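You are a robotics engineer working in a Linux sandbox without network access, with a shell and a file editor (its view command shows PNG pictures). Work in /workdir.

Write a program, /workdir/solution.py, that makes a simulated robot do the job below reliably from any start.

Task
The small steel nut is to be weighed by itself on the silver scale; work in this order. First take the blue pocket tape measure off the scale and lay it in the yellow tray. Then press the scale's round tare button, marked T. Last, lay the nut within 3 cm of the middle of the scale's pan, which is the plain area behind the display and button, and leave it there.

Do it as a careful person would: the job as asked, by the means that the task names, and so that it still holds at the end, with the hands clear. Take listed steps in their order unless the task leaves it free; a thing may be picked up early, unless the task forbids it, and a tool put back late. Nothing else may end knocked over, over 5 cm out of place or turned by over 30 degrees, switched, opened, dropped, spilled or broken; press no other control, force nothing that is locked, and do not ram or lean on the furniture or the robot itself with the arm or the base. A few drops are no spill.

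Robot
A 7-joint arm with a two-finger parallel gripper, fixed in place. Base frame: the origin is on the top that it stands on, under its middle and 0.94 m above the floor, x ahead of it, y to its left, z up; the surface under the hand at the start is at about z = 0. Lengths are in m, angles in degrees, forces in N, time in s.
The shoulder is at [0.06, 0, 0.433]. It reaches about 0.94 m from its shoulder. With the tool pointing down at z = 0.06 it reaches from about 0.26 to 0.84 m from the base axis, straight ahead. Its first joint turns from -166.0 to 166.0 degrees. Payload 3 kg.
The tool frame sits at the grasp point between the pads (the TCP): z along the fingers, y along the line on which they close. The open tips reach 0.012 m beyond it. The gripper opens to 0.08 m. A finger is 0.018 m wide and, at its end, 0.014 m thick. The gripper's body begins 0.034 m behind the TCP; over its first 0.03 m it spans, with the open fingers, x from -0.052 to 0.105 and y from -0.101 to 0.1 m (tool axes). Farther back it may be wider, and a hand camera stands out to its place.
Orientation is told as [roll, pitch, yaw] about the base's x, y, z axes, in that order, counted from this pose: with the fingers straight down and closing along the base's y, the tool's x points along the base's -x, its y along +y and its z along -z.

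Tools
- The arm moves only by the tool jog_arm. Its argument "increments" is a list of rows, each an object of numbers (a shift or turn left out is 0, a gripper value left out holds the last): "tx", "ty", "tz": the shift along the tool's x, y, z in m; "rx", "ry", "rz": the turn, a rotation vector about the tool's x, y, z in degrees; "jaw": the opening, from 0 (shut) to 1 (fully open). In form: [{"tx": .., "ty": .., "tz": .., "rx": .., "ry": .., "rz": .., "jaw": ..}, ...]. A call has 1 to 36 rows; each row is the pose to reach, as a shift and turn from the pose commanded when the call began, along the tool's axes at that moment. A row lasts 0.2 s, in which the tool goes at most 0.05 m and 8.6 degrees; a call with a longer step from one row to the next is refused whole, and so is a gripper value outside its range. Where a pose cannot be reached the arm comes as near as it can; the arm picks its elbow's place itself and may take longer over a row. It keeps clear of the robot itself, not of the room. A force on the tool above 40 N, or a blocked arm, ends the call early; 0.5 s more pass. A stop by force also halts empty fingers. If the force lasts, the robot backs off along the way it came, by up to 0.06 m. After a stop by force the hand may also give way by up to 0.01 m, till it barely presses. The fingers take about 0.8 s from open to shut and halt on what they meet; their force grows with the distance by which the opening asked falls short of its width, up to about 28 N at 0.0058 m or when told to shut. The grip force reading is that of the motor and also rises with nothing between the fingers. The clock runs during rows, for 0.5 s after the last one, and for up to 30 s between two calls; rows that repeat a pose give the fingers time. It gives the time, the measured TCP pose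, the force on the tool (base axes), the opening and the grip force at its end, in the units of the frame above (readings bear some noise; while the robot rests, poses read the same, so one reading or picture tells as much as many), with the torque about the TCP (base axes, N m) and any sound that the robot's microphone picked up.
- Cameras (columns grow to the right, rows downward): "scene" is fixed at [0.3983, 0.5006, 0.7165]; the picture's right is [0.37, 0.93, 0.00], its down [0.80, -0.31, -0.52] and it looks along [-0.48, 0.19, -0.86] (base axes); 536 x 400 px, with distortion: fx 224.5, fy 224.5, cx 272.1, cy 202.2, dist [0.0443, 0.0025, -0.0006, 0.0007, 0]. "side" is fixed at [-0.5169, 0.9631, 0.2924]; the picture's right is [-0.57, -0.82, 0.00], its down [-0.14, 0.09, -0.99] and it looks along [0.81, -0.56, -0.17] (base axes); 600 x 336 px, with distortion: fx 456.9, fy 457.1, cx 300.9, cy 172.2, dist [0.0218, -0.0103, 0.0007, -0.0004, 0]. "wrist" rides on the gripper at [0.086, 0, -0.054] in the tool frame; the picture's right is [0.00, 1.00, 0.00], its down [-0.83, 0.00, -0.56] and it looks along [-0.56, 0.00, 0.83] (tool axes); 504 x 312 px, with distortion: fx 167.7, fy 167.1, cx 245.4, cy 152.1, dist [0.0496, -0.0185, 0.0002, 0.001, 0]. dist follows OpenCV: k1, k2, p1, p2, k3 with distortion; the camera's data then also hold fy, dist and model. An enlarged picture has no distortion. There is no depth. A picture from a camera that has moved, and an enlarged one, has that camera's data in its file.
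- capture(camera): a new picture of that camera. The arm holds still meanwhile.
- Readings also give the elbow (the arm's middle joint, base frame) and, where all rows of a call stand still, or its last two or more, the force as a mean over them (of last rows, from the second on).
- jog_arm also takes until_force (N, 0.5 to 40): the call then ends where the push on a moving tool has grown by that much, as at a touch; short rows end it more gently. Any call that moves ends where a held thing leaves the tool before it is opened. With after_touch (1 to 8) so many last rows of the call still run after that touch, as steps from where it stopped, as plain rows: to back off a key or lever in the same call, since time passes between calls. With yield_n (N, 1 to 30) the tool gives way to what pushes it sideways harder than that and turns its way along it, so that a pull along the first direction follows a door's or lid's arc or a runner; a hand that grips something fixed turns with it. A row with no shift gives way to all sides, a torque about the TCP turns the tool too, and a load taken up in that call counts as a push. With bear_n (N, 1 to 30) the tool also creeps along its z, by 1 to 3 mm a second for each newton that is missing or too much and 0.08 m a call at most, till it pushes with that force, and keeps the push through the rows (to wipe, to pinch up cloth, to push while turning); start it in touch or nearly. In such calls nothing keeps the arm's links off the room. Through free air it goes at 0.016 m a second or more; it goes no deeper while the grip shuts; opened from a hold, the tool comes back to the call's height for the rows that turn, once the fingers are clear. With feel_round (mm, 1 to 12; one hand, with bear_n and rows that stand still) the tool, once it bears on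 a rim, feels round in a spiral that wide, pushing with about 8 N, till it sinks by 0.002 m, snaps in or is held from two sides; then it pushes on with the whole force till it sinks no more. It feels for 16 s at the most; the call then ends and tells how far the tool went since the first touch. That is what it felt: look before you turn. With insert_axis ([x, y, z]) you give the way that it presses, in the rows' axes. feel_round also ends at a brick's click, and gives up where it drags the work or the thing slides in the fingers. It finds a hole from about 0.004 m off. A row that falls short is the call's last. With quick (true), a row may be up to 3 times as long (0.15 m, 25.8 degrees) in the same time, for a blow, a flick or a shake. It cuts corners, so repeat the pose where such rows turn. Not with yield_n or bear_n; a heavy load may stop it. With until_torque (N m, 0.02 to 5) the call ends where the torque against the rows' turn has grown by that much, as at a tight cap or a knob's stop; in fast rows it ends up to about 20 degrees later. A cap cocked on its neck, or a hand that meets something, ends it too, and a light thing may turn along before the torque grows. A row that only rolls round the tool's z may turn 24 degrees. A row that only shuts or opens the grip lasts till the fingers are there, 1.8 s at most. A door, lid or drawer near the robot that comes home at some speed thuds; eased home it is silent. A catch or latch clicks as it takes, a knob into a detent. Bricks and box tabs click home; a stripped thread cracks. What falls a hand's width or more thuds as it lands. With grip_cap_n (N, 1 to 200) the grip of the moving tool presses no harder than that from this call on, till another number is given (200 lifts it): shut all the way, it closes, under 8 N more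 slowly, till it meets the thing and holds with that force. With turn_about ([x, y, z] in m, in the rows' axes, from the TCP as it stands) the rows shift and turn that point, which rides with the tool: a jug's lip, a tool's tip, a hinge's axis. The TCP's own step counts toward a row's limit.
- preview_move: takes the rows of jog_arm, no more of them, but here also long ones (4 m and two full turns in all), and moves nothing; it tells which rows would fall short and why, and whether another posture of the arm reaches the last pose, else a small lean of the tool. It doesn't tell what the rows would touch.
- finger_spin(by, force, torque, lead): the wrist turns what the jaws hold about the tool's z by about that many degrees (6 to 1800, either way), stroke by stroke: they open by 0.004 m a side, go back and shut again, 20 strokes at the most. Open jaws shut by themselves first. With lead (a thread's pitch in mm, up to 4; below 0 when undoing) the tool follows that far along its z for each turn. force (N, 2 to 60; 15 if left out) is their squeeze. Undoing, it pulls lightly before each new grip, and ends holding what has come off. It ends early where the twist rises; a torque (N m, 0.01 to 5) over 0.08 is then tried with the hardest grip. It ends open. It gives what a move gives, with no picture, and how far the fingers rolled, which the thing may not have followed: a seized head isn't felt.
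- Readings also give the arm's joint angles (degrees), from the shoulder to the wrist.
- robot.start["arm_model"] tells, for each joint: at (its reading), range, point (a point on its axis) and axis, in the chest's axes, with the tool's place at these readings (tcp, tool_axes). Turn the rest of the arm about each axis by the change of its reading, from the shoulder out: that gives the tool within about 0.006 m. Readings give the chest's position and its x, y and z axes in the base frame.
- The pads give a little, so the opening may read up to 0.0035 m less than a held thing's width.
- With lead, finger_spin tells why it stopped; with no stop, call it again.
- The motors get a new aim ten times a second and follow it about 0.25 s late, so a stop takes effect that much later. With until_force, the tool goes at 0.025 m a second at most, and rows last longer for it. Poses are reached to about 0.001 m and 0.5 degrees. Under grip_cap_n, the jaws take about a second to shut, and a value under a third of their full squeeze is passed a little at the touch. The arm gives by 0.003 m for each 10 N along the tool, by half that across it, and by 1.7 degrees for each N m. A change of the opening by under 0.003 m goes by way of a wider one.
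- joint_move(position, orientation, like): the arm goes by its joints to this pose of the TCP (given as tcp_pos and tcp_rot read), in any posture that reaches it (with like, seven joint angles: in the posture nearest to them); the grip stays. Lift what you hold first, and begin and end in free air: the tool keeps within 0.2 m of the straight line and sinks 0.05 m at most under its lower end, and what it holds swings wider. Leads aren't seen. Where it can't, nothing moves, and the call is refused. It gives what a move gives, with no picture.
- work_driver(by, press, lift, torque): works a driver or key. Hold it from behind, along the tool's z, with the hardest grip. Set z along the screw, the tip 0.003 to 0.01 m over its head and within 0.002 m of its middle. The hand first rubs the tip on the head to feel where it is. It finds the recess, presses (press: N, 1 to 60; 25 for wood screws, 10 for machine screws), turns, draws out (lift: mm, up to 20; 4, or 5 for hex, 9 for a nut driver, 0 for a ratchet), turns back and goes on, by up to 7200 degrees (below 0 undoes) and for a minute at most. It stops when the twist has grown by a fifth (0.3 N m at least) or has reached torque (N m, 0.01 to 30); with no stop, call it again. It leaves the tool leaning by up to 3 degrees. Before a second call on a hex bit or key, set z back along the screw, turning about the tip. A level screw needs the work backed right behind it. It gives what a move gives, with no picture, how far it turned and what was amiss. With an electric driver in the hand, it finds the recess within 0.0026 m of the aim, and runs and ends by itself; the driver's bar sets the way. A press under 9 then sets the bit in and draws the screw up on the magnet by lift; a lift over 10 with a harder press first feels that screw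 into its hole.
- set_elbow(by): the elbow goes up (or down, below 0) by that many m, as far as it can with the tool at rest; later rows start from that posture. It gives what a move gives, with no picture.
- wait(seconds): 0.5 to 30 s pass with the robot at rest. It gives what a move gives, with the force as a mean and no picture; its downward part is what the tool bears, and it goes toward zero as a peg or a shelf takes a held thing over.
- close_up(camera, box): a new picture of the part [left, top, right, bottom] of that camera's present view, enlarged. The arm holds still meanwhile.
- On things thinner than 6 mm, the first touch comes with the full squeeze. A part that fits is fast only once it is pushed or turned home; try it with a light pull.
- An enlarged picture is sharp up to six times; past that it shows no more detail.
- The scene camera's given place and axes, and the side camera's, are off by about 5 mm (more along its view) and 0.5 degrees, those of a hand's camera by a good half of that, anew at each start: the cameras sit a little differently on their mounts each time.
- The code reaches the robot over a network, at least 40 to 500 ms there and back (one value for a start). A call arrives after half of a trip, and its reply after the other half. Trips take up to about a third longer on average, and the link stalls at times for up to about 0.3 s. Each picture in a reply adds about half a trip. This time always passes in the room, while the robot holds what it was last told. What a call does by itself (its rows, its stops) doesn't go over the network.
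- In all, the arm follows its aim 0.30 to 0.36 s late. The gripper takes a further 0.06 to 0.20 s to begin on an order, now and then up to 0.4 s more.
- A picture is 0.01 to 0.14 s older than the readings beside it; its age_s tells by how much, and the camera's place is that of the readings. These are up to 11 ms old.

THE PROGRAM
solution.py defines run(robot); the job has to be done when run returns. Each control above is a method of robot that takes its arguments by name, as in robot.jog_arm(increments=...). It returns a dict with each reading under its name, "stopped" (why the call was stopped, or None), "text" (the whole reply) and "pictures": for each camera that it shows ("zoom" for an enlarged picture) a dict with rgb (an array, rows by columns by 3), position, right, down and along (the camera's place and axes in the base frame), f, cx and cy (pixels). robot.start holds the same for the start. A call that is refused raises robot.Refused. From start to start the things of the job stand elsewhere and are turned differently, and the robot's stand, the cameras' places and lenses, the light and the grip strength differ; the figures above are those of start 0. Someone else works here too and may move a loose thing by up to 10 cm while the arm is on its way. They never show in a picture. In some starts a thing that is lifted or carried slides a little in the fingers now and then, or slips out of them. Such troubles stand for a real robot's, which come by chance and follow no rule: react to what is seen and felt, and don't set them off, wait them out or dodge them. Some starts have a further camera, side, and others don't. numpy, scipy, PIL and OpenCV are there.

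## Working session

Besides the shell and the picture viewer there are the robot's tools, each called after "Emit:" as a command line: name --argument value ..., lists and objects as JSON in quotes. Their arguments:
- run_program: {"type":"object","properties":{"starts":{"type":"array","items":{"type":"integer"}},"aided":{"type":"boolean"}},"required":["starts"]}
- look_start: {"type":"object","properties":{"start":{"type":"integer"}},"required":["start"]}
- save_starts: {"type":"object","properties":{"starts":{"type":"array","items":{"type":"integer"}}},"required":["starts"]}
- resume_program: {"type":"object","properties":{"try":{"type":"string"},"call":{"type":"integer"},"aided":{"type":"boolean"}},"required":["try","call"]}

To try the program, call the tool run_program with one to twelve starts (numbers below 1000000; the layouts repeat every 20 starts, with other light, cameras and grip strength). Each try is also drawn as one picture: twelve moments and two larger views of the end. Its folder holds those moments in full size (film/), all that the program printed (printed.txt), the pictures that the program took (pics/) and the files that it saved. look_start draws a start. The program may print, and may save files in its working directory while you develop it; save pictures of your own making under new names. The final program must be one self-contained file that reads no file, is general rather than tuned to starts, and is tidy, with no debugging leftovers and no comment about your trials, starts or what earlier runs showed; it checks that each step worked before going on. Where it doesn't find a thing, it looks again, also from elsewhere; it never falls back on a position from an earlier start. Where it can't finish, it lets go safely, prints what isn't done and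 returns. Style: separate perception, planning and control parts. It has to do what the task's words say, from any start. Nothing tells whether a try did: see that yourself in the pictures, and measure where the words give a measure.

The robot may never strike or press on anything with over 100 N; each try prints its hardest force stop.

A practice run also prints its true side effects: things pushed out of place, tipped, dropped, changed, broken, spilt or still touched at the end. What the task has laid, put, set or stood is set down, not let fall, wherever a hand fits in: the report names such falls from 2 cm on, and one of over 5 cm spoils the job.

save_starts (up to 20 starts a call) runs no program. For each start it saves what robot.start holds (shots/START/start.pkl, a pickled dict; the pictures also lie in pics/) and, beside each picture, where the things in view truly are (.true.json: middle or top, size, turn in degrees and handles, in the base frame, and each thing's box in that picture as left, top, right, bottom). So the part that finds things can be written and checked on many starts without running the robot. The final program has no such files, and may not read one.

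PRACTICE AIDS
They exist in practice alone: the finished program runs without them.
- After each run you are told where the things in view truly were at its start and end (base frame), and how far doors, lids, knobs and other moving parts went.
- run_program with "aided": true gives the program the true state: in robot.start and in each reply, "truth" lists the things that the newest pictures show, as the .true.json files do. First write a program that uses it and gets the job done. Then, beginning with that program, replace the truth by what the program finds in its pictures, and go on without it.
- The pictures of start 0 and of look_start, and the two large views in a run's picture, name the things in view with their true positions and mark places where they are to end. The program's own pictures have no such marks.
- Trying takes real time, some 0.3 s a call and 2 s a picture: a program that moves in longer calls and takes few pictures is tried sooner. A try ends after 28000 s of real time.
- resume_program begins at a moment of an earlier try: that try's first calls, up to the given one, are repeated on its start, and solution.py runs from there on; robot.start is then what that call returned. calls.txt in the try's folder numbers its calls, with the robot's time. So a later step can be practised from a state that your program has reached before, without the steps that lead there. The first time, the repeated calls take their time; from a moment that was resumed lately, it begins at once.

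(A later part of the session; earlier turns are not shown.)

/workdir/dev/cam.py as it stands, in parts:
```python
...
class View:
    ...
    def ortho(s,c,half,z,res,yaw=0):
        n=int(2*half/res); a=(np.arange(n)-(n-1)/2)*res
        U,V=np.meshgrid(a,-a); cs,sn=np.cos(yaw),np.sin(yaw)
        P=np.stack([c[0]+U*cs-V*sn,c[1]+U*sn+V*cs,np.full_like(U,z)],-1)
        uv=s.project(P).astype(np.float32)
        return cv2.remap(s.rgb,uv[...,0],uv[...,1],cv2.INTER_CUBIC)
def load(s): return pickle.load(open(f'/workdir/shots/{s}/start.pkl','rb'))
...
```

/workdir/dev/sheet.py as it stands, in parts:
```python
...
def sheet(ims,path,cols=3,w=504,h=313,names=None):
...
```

```bash
cd /workdir && ls && ls dev runs && cat dev/cam.py && cat dev/explore2.py
```

```text
dev
pics
runs
shots
solution.py
start0
dev:
cam.py
explore1.py
explore2.py
kin.py
sheet.py
unw2.py
unwind.py
v

runs:
002_start0
003_start0
004_start0
005_start10
006_start0
007_start7
012_start0
012_start120
012_start147
013_start9
014_start12
014_start15
014_start17
014_start19
014_start2
014_start5
014_start6
014_start8
import numpy as np, cv2, pickle, json
class View:
    def __init__(s, p):
        s.rgb=np.asarray(p['rgb']); s.pos=np.array(p['position'],float)
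        s.R=np.array([p['right'],p['down'],p['along']],float)
        s.f=np.array([p['f'],p.get('fy',p['f'])],float); s.c=np.array([p['cx'],p['cy']],float)
        d=p.get('dist'); s.dist=np.zeros(5) if d is None else np.array(d,float)
    def project(s,P):
        q=(np.asarray(P,float)-s.pos)@s.R.T
        z=np.maximum(q[...,2],1e-6); x=q[...,0]/z; y=q[...,1]/z
        k1,k2,p1,p2,k3=s.dist; r2=x*x+y*y; r2c=np.minimum(r2,4)
        g=1+k1*r2c+k2*r2c**2+k3*r2c**3
        return np.stack([x*g+2*p1*x*y+p2*(r2+2*x*x), y*g+p1*(r2+2*y*y)+2*p2*x*y],-1)*s.f+s.c
    def on_plane(s,uv,z):
        uv=np.asarray(uv,float); K=np.array([[s.f[0],0,s.c[0]],[0,s.f[1],s.c[1]],[0,0,1]])
        n=cv2.undistortPointsIter(uv.reshape(-1,1,2),K,s.dist,None,None,(3,30,1e-9)).reshape(-1,2)
        d=np.c_[n,np.ones(len(n))]@s.R
        return (s.pos+d*((z-s.pos[2])/d[:,2:3])).reshape(uv.shape[:-1]+(3,))
    def ortho(s,c,half,z,res,yaw=0):
        n=int(2*half/res); a=(np.arange(n)-(n-1)/2)*res
        U,V=np.meshgrid(a,-a); cs,sn=np.cos(yaw),np.sin(yaw)
        P=np.stack([c[0]+U*cs-V*sn,c[1]+U*sn+V*cs,np.full_like(U,z)],-1)
        uv=s.project(P).astype(np.float32)
        return cv2.remap(s.rgb,uv[...,0],uv[...,1],cv2.INTER_CUBIC)
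def load(s): return pickle.load(open(f'/workdir/shots/{s}/start.pkl','rb'))
def truth(s):
    T={}
    import glob
    for f in glob.glob(f'/workdir/shots/{s}/pics/*.true.json'):
        for t in json.load(open(f))['things']: T[t['name']]=t
    return T
def pic(f):
    p=json.load(open(f.replace('.png','.json'))); p['rgb']=cv2.imread(f)[:,:,::-1].copy(); return p
import numpy as np, cv2, pickle
from scipy.spatial.transform import Rotation as Rot
R0=np.diag([-1.,1,-1])
def ori(yaw,lean=0): return Rot.from_euler('z',yaw,degrees=True).as_matrix()@Rot.from_euler('y',-lean,degrees=True).as_matrix()@R0
import re
def short(r): return re.sub(r'torque.*?\| |elbow.*?\| |joints allow.*?\| |tcp_|contact_','',r['text'].replace('\n',' | ').split('chest')[0])
import builtins
LOG=open('log.txt','w')
def print(*a): builtins.print(*a,file=LOG,flush=True)
class Arm:
    def __init__(s,robot): s.r=robot; s.take(robot.start); s.T={}; s.upd(robot.start); s.log=[]
    def upd(s,r):
        for t in r.get('truth',[]) or []: s.T[t['name']]=t
    def take(s,r):
        s.last=r; s.p=np.array(r['tcp_pos']); s.R=Rot.from_euler('xyz',r['tcp_rot'],degrees=True).as_matrix()@R0
    def rows(s,p,R,step=0.04,turn=8):
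        d=s.R.T@(np.array(p)-s.p); w=Rot.from_matrix(s.R.T@R).as_rotvec(degrees=True)
        n=int(max(1,np.ceil(np.linalg.norm(d)/step),np.ceil(np.linalg.norm(w)/turn)))
        return [dict(zip(['tx','ty','tz','rx','ry','rz'],map(float,np.r_[d,w]*k/n))) for k in range(1,n+1)]
    def go(s,p,R=None,step=0.04,**kw):
        R=s.R if R is None else R
        rows=s.rows(p,R,step)
        pass
        r=s.r.jog_arm(increments=rows,**kw); s.take(r)
        print('GO',np.round(p,4),kw,'->',short(r), r['stopped'])
        return r
    def jaw(s,j,**kw):
        r=s.r.jog_arm(increments=[{'jaw':j}],**kw); s.take(r); print('JAW',j,short(r))
    def pic(s,cam,name,box=None):
        r=s.r.capture(camera=cam) if box is None else s.r.close_up(camera=cam,box=[int(b) for b in box])
        s.upd(r); p=list(r['pictures'].values())[0]
        print('PIC',name)
        s.log.append((name,p,s.p,s.R,dict(s.T)))
        return p
def px(p,P):
    q=np.array([p['right'],p['down'],p['along']])@(np.array(P)-p['position']); return q[:2]/q[2]*p['f']+[p['cx'],p['cy']]
def box(p,P,k):
    h,w=p['rgb'].shape[:2]; u=px(p,P); a,b=w/k/2,h/k/2
    u=np.clip(u,[a,b],[w-a,h-b]); return [u[0]-a,u[1]-b,u[0]+a,u[1]+b]
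def run(robot):
    a=Arm(robot)
    try: job(a,robot)
    finally: pickle.dump(a.log,open('log.pkl','wb'))
def job(a,robot):
    T=a.T
    tape=np.array(T['pocket tape measure']['centre']); yaw=(T['pocket tape measure']['yaw']+180+180)%360-180
    u=np.array([np.cos(np.radians(yaw)),np.sin(np.radians(yaw)),0])
    sp=robot.start['pictures']['scene']
    a.pic('scene','scene_scale',box(sp,tape,4))
    a.go([*a.p[:2],0.33])
    q=(tape-0.08*u); az=np.degrees(np.arctan2(q[1],q[0]-0.06))
    r=robot.joint_move(position=[q[0],q[1],0.30],orientation=[0,0,yaw],like=[az,30,0,100,0,50,az-yaw]); a.take(r); print(r['text'].replace('\n',' | '))
    p=a.pic('wrist','over'); a.pic('wrist','over_z',box(p,tape,2.2))
    tape=np.array(T['pocket tape measure']['centre'])
    for dy in (-45,45):
        a.go([*tape[:2],0.12],ori(yaw+dy)); p=a.pic('wrist','tape%d'%dy); a.pic('wrist','tape_z%d'%dy,box(p,tape+[0,0,.015],2.5))
    a.go([*tape[:2],0.12],ori(yaw))
    p=a.pic('wrist','tape'); a.pic('wrist','tape_z',box(p,tape+[0,0,.015],2.5))
    tape=np.array(T['pocket tape measure']['centre'])
    a.go([*tape[:2],0.07],ori(yaw)); print('TRUTH',T['pocket tape measure'])
    a.go([*tape[:2],0.036],ori(yaw),until_force=6)
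    a.jaw(0)
    a.go([*tape[:2],0.075],ori(yaw),step=0.02)
    tray=np.array(T['yellow to test tray']['top'])
    a.go([*tray[:2],0.075],ori(yaw),step=0.03)
    a.pic('wrist','overtray'); tray=np.array(T['yellow to test tray']['top']); a.go([*tray[:2],0.075],ori(yaw),step=0.03)
    a.go([*tray[:2],0.012],ori(yaw),until_force=4)
    a.jaw(1)
    a.go([*tray[:2],0.12],ori(yaw))
    a.pic('wrist','intray')
    b=np.array(T['parts scale tare button']['centre'])
    a.go([*b[:2],0.10],ori(yaw))
    p=a.pic('wrist','button'); a.pic('wrist','button_z',box(p,b,3))
    a.jaw(0)
    a.go([*b[:2],0.042],ori(yaw))
    a.go([*b[:2],0.036],ori(yaw))
    if robot.start['tcp_pos'][0]<0.1:
        for z in np.arange(0.034,0.0275,-0.0006):
            r=robot.jog_arm(increments=[{'tz':0.0006}]*3); print('STEP',round(z,4),short(r))
        a.take(r)
    else: a.go([*b[:2],0.026],ori(yaw),until_force=9)
    a.go([*b[:2],0.10],ori(yaw))
    a.jaw(0.6)
    n=np.array(T['nut']['centre'])
    a.go([*n[:2],0.08],ori(yaw))
    p=a.pic('wrist','nut'); a.pic('wrist','nut_z',box(p,n,5))
    n=np.array(T['nut']['centre'])
    a.go([*n[:2],0.025],ori(yaw))
    a.go([*n[:2],0.008],ori(yaw),until_force=3)
    a.go(a.p+[0,0,0.0015],ori(yaw))
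    a.jaw(0)
    a.go([*n[:2],0.05],ori(yaw),step=0.02)
    c=np.array(T['parts scale pan']['top'])
    a.go([*c[:2],0.05],ori(yaw),step=0.03)
    a.go([*c[:2],0.026],ori(yaw),until_force=2)
    a.jaw(0.5)
    a.go([*c[:2],0.15],ori(yaw))
    p=a.pic('wrist','end'); a.pic('wrist','end_z',box(p,c,2))
    pickle.dump(a.log,open('log.pkl','wb'))
```

```bash
cd /workdir && cat dev/kin.py dev/sheet.py dev/unwind.py; cat shots/0/pics/*scene*.true.json | head -150
```

```text
from cam import *
from scipy.spatial.transform import Rotation as Rot
R0=np.diag([-1.,1,-1])
def ori(yaw,lean=0): return Rot.from_euler('z',yaw,degrees=True).as_matrix()@Rot.from_euler('y',-lean,degrees=True).as_matrix()@R0
M=load(10)['arm_model']; AT=np.array(M['at']); PT=np.array(M['point'])+[0,0,.433]; AX=np.array(M['axis']); AX/=np.linalg.norm(AX,axis=1)[:,None]
def fk(q):
    R=np.eye(3); t=np.zeros(3); P=[];A=[]
    for i in range(7):
        p=R@PT[i]+t; a=R@AX[i]; P.append(p);A.append(a)
        Q=Rot.from_rotvec(a*np.radians(q[i]-AT[i])).as_matrix(); R=Q@R; t=Q@(t-p)+p
    x=R@(np.array(M['tcp'])+[0,0,.433])+t; Rt=R@np.array(M['tool_axes']).T
    P=np.array(P);A=np.array(A)
    return x,Rt,np.vstack([np.cross(A,x-P).T,A.T]),P
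def follow(q,p,R,n=30,W=np.ones(7)):
    q=np.array(q,float); x0,Rs,_,_=fk(q); w=Rot.from_matrix(R@Rs.T).as_rotvec()
    for k in range(1,n+1):
        xt=x0+(np.array(p)-x0)*k/n; Rt=Rot.from_rotvec(w*k/n).as_matrix()@Rs
        for it in range(4):
            x,Rc,J,P=fk(q); e=np.r_[xt-x,Rot.from_matrix(Rt@Rc.T).as_rotvec()]
            q+=np.degrees(W*(J.T@np.linalg.solve(J*W@J.T+1e-6*np.eye(6),e)))
    return q,P[3]
if __name__=='__main__':
    np.set_printoptions(precision=3,suppress=True)
    q0=[52.3,-50.9,65.1,157.0,52.2,63.1,75.7]
    print(fk(q0)[0],fk(q0)[3])
    print(follow(q0,[-0.1682,0.5023,0.3302],ori(0)),'seen [10.7, -61.2, 88.9, 119.3, 63.8, 77.4, 74.0]')
    print(follow(q0,[-0.0414,0.3618,0.3264],ori(5.3)),'seen [27.2, -79.1, 73.2, 150.8, 70.2, 88.7, 49.7]')
    print(follow([11.0,-58.5,89.8,119.7,61.9,75.1,74.8],[-0.0269,0.5393,0.32],ori(14)),'seen [-6.9, -87.1, 79.4, 119.5, 82.3, 98.0, 38.9]')
import cv2, numpy as np
def sheet(ims,path,cols=3,w=504,h=313,names=None):
    out=[]
    for i,im in enumerate(ims):
        im=np.ascontiguousarray(im)
        if im.ndim==2: im=np.dstack([im]*3)
        k=min(w/im.shape[1],h/im.shape[0]); im=cv2.resize(im[:,:,::-1],None,fx=k,fy=k,interpolation=cv2.INTER_AREA if k<1 else cv2.INTER_CUBIC)
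        c=np.zeros((h,w,3),np.uint8); c[:im.shape[0],:im.shape[1]]=im[:h,:w]
        if names: cv2.putText(c,str(names[i]),(4,14),0,0.45,(0,0,255),1)
        out.append(c)
    while len(out)%cols: out.append(np.zeros((h,w,3),np.uint8))
    cv2.imwrite(path,np.vstack([np.hstack(out[i:i+cols]) for i in range(0,len(out),cols)]))
import numpy as np, sys
from scipy.optimize import minimize
np.set_printoptions(precision=3,suppress=True,linewidth=160)
A=[0,0,0,0.0825,-0.0825,0,0.088]; D=[0.333,0,0.316,0,0.384,0,0]; AL=np.radians([0,-90,90,90,-90,90,90])
S={1:[(0,-.08,0,.06),(0,-.03,0,.065),(0,0,-.12,.065),(0,0,-.19,.07),(0,0,-.26,.08)],
2:[(0,0,.03,.065),(0,0,.08,.06),(0,-.12,0,.06),(0,-.17,0,.06),(0,-.06,0.02,.06)],
3:[(0,0,-.06,.055),(0,0,-.1,.06),(.08,.06,0,.055),(.08,.02,0,.055),(0.04,0.03,-0.03,.055)],
4:[(0,0,.02,.055),(0,0,.06,.055),(-.08,.095,0,.06),(-.08,.06,0,.055),(-.04,.03,.03,.055)],
5:[(0,.03,0,.05),(0,.082,0,.05),(0,0,-.22,.056),(0,.04,-.18,.045),(0,.08,-.14,.028),(0,.085,-.11,.028),(0,.09,-.08,.028),(0,.095,-.05,.03)],
6:[(0,0,.009,.05),(.085,.035,0,.048),(.085,0,0,.048),(.04,0,0,.05)],
7:[(0,0,.07,.048),(.05,.05,.085,.028)]}
HAND=[(0,y,z,.032) for y in(-.075,-.025,.025,.075) for z in(-.06,-.085)]+[(0,y,0,.018) for y in(-.045,.045)]+[(.086,0,-.054,.025),(.05,0,-.07,.02),(-.04,0,-.055,.022)]
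def frames(Q):
    Q=np.atleast_2d(Q); q=np.radians(np.c_[Q[:,:3],-Q[:,3],Q[:,4],180-Q[:,5],Q[:,6]+45]); n=len(q)
    T=np.tile(np.eye(4),(n,1,1)); T[:,0,3]=.06; T[:,2,3]=.1; F=[]
    for i in range(7):
        c,s,ca,sa=np.cos(q[:,i]),np.sin(q[:,i]),np.cos(AL[i]),np.sin(AL[i]); M=np.zeros((n,4,4))
        M[:,0,0]=c;M[:,0,1]=-s;M[:,0,3]=A[i];M[:,1,0]=s*ca;M[:,1,1]=c*ca;M[:,1,2]=-sa;M[:,1,3]=-sa*D[i];M[:,2,0]=s*sa;M[:,2,1]=c*sa;M[:,2,2]=ca;M[:,2,3]=ca*D[i];M[:,3,3]=1
        T=T@M; F.append(T)
    a=np.radians(135); H=np.array([[np.cos(a),-np.sin(a),0,0],[np.sin(a),np.cos(a),0,0],[0,0,1,.107+.100],[0,0,0,1]]); F.append(T@H); return F
L=[];LOC=[]
for k,v in list(S.items())+[(8,HAND)]:
    for s in v: L.append(k); LOC.append(s)
L=np.array(L); LOC=np.array(LOC,float); RAD=LOC[:,3]; HOM=np.c_[LOC[:,:3],np.ones(len(L))]
I,J=np.nonzero((L[:,None]<=2)&(L[None]>=6)|((L[:,None]<=2)&(L[None]==5)&(LOC[None,:,2]>-0.15))|((L[:,None]<=4)&(L[None]==8))|((L[:,None]==5)&(LOC[:,None,2]<-0.1)&(L[None]==8)))
def spheres(Q):
    F=np.stack(frames(Q),1); return np.einsum('nsij,sj->nsi',F[:,L-1],HOM)[...,:3]
def clear(Q):
    P=spheres(Q); x,y,z=P[...,0],P[...,1],P[...,2]
    mast=np.hypot(x+.165,y-.17)-np.where(z>0.8,.05,.03)-RAD
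    wall=np.minimum.reduce([(x+y)/2**.5+.40,y+.40,x+.50,.45-(x-y)/2**.5])-RAD
    low=np.where(L>2,z-.24-RAD,1); top=1.3-z-RAD
    own=np.linalg.norm(P[:,I]-P[:,J],axis=-1)-RAD[I]-RAD[J]
    return np.stack([mast.min(1),wall.min(1),np.minimum(low,top).min(1),own.min(1)+.02],1)
LO=np.array([-155,-90,-155,25,-155,-20,-195.]);HI=np.array([155,90,155,165,155,165,110.])
def seg(a,b,n=None):
    n=n or int(np.abs(b-a).max()/2)+2; return a+(b-a)*np.linspace(0,1,n)[:,None]
def ok(a,b,m): return clear(seg(a,b)).min()>m
def rrt(a,b,rng,m):
    T=[[a],[b]];Pa=[[-1],[-1]]
    for it in range(20000):
        k=it%2; r=rng.uniform(LO,HI); W=np.array([1,1,1,1,.5,.5,.3])
        def ext(k,r):
            i=np.argmin((((np.array(T[k])-r)*W)**2).sum(1)); d=r-T[k][i]; n=np.abs(d).max(); q=T[k][i]+d*min(1,25/n)
            if ok(T[k][i],q,m): T[k].append(q);Pa[k].append(i); return q,n<=25
            return None,False
        q,_=ext(k,r)
        if q is None: continue
        while True:
            q2,done=ext(1-k,q)
            if q2 is None: break
            if done:
                out=[]
                for t in(0,1):
                    i=len(T[t])-1;p=[]
                    while i>=0: p.append(T[t][i]); i=Pa[t][i]
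                    out.append(p)
                return out[0][::-1]+out[1][1:]
def cost(W):
    Q=np.vstack([seg(W[i],W[i+1],16) for i in range(len(W)-1)]); c=clear(Q)
    return (np.maximum(0,np.array([.06,.10,.05,.06])-c)**2).sum()*40+(((np.diff(W,axis=0)*[1,1,1,1,.7,.7,.5])/100)**2).sum()
if __name__=='__main__':
    for q in [[52.3,-50.9,65.1,157.0,52.2,63.1,75.7],[44.0,-48.0,80.9,158.4,64.2,54.7,70.4],[10.7,-61.2,88.9,119.3,63.8,77.4,74.0],[-6.9,-87.1,79.4,119.5,82.3,98.0,38.9],[27.2,-79.1,73.2,150.8,70.2,88.7,49.7]]:
        F=frames(q); print(F[-1][0,:3,3],F[-1][0,:3,0],clear(q))
    a=np.array([65.,-50,72,140,52,65,80]); b=np.array([60.,-5,0,125,0,60,10]); print(clear(a),frames(a)[-1][0,:3,3],clear(b),frames(b)[-1][0,:3,3])
    for seed in range(4):
        rng=np.random.default_rng(seed); p=rrt(a,b,rng,0.015)
        if p is None: print('none'); continue
        p=np.vstack([seg(p[i],p[i+1],4)[:-1] for i in range(len(p)-1)]+[b[None]]); p=list(p)
        for it in range(600):
            i,j=sorted(rng.integers(0,len(p),2))
            if j>i+1 and ok(p[i],p[j],.015): p=p[:i]+list(seg(p[i],p[j],max(2,int(np.abs(p[j]-p[i]).max()/10))))+p[j+1:]
        p=np.array(p); s=np.r_[0,np.cumsum(np.linalg.norm(np.diff(p,axis=0),axis=1))]; K=8
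        W=np.array([[np.interp(t,s,p[:,k]) for k in range(7)] for t in np.linspace(0,s[-1],K)])
        f=lambda x:cost(np.vstack([a,x.reshape(-1,7)*30,b]))
        r=minimize(f,W[1:-1].ravel()/30,method='L-BFGS-B',bounds=list(zip(np.tile(LO,K-2)/30,np.tile(HI,K-2)/30)),options=dict(maxiter=60))
        W=np.vstack([a,r.x.reshape(-1,7)*30,b]).round(); print(seed,r.fun)
        for i,w in enumerate(W): print(w,frames(w)[-1][0,:3,3],frames(w)[-1][0,:3,2],clear(seg(w,W[min(i+1,K-1)])).min(0),flush=True)
{"time_s": 0.0, "things": [{"name": "pocket tape measure", "centre": [0.335, 0.679, 0.034], "size": [0.077, 0.066, 0.031], "yaw": -135.0, "tilt": 0, "foot_top_z": [0.018, 0.049], "box": [308, 273, 337, 305]}, {"name": "yellow to test tray", "top": [0.044, 0.46, 0.002], "size": [0.148, 0.148], "yaw": -53.0}, {"name": "parts scale tare button", "centre": [0.225, 0.715, 0.019], "handles": [[0.225, 0.715, 0.021]], "moves": "slides", "axis": [0.0, 0.0, -1.0], "now": -0.0, "shut_open": [0.0, 0.002], "box": [312, 249, 317, 255]}, {"name": "nut", "centre": [0.163, 0.658, 0.004], "size": [0.019, 0.016, 0.008], "yaw": -135.0, "tilt": 0, "foot_top_z": [0.0, 0.008], "box": [287, 239, 293, 245]}, {"name": "parts scale pan", "top": [0.338, 0.68, 0.018], "size": [0.146, 0.14], "yaw": -135.0}, {"name": "yellow tray", "centre": [0.044, 0.46, 0.018], "size": [0.16, 0.16, 0.035], "yaw": -53.0, "tilt": 0, "foot_top_z": [0.0, 0.035], "box": [188, 201, 254, 263]}]}
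```

```bash
cd /workdir/dev && python -c "
from cam import *; from sheet import sheet
ims=[load(s)['pictures']['scene']['rgb'] for s in range(12)]
sheet(ims,'v/a.png',3,536,400,list(range(12)))
ims=[load(s)['pictures']['scene']['rgb'] for s in range(12,20)]
sheet(ims,'v/b.png',3,536,400,list(range(12,20)))
import pickle
L=pickle.load(open('../runs/014_start6/log.pkl','rb'))
sheet([l[1]['rgb'] for l in L],'v/c.png',3,504,312,[l[0] for l in L])
"
```

```text
(no output)
```

View /workdir/dev/v/a.png

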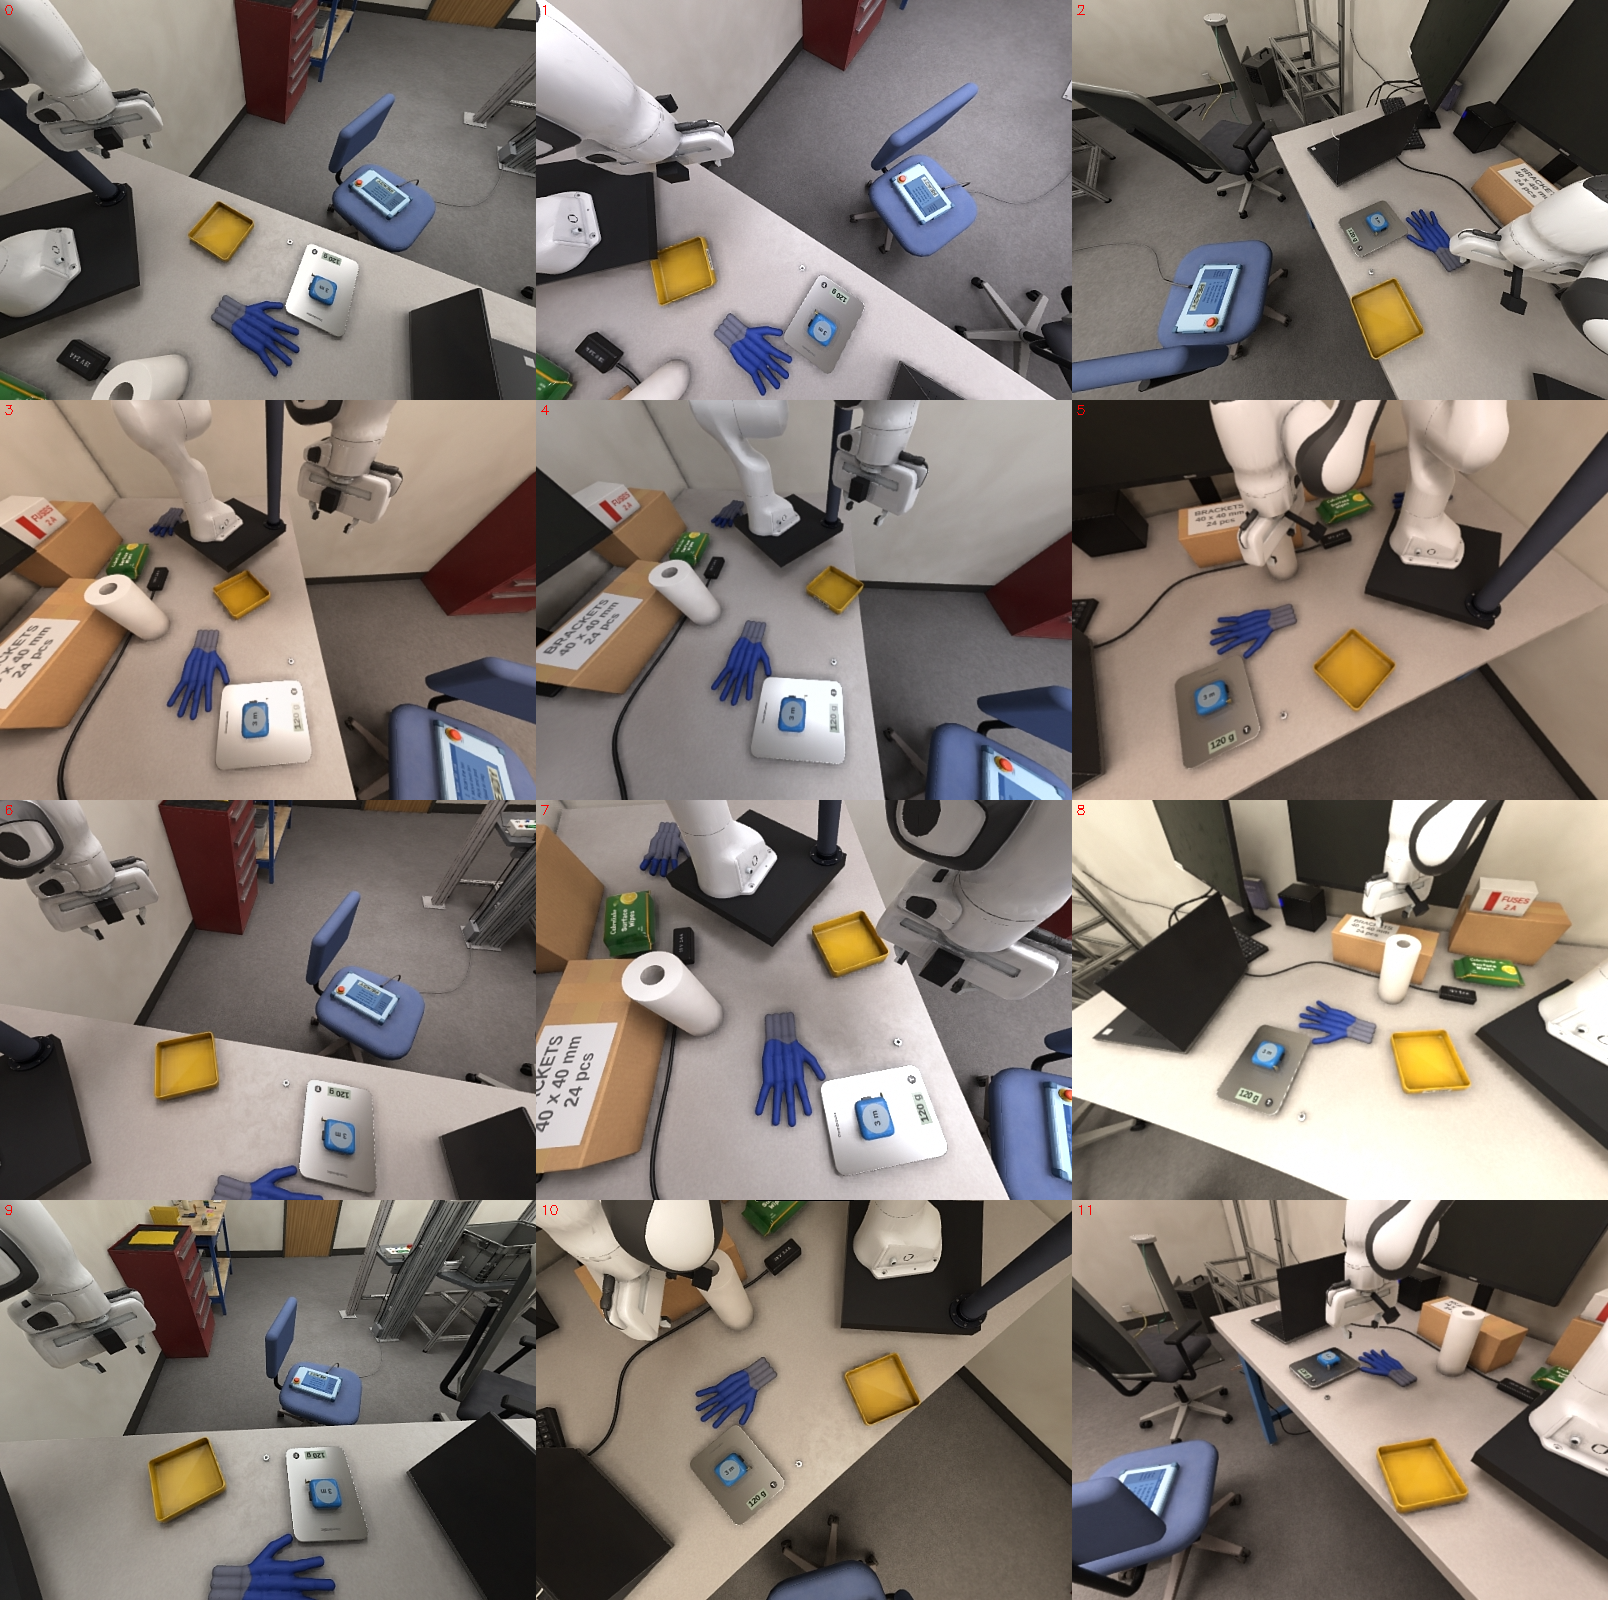

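View /workdir/dev/v/c.png

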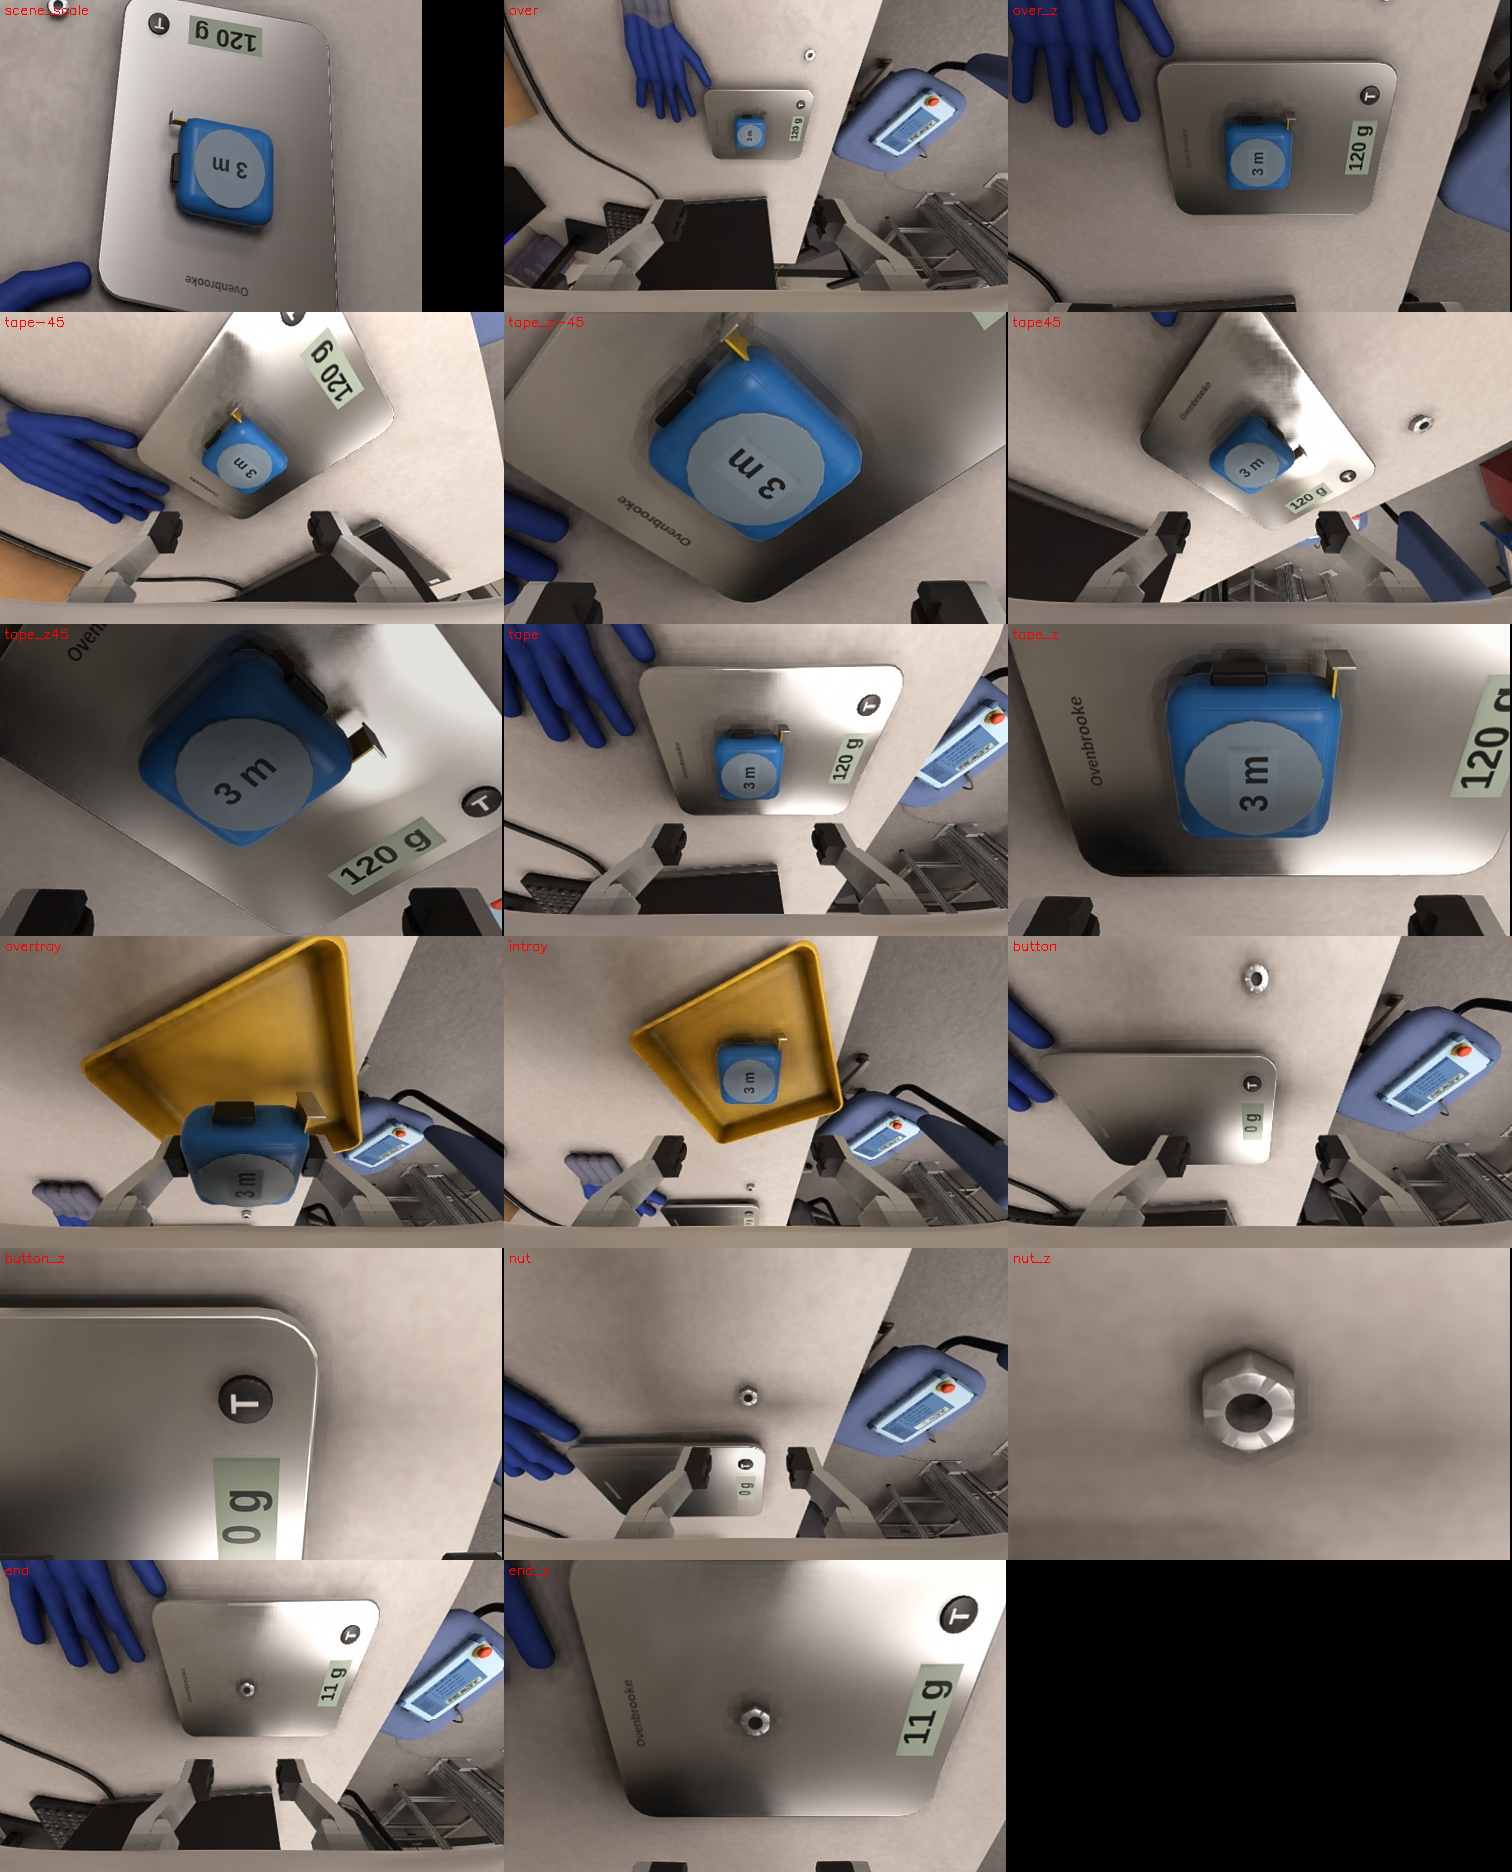

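```bash
cd /workdir/dev && python -c "
from cam import *; from sheet import sheet
import pickle,glob
ims=[];nm=[]
for r in sorted(glob.glob('../runs/014_*'))+['../runs/013_start9']:
    L={l[0]:l for l in pickle.load(open(r+'/log.pkl','rb'))}
    for k,t,h,z in(('nut_z','nut',0.025,0.008),('end_z','nut',0.025,0.026)):
        if k not in L: continue
        _,p,P,R,T=L[k]; v=View(p); ims.append(v.ortho(T[t]['centre'],h,z,0.0002,np.radians(T[t]['yaw']))); nm.append(r[-8:]+k)
sheet(ims,'v/a.png',6,250,250,nm)
ims=[];nm=[]
for r in sorted(glob.glob('../runs/014_*'))+['../runs/013_start9']:
    L={l[0]:l for l in pickle.load(open(r+'/log.pkl','rb'))}
    for k in('over_z',):
        if k not in L: continue
        _,p,P,R,T=L[k]; v=View(p); ims.append(v.ortho(T['parts scale pan']['top'],0.15,0.018,0.0006,np.radians(T['parts scale pan']['yaw']))); nm.append(r[-8:]+k)
sheet(ims,'v/b.png',3,500,500,nm)
"
```

```text
(no output)
```

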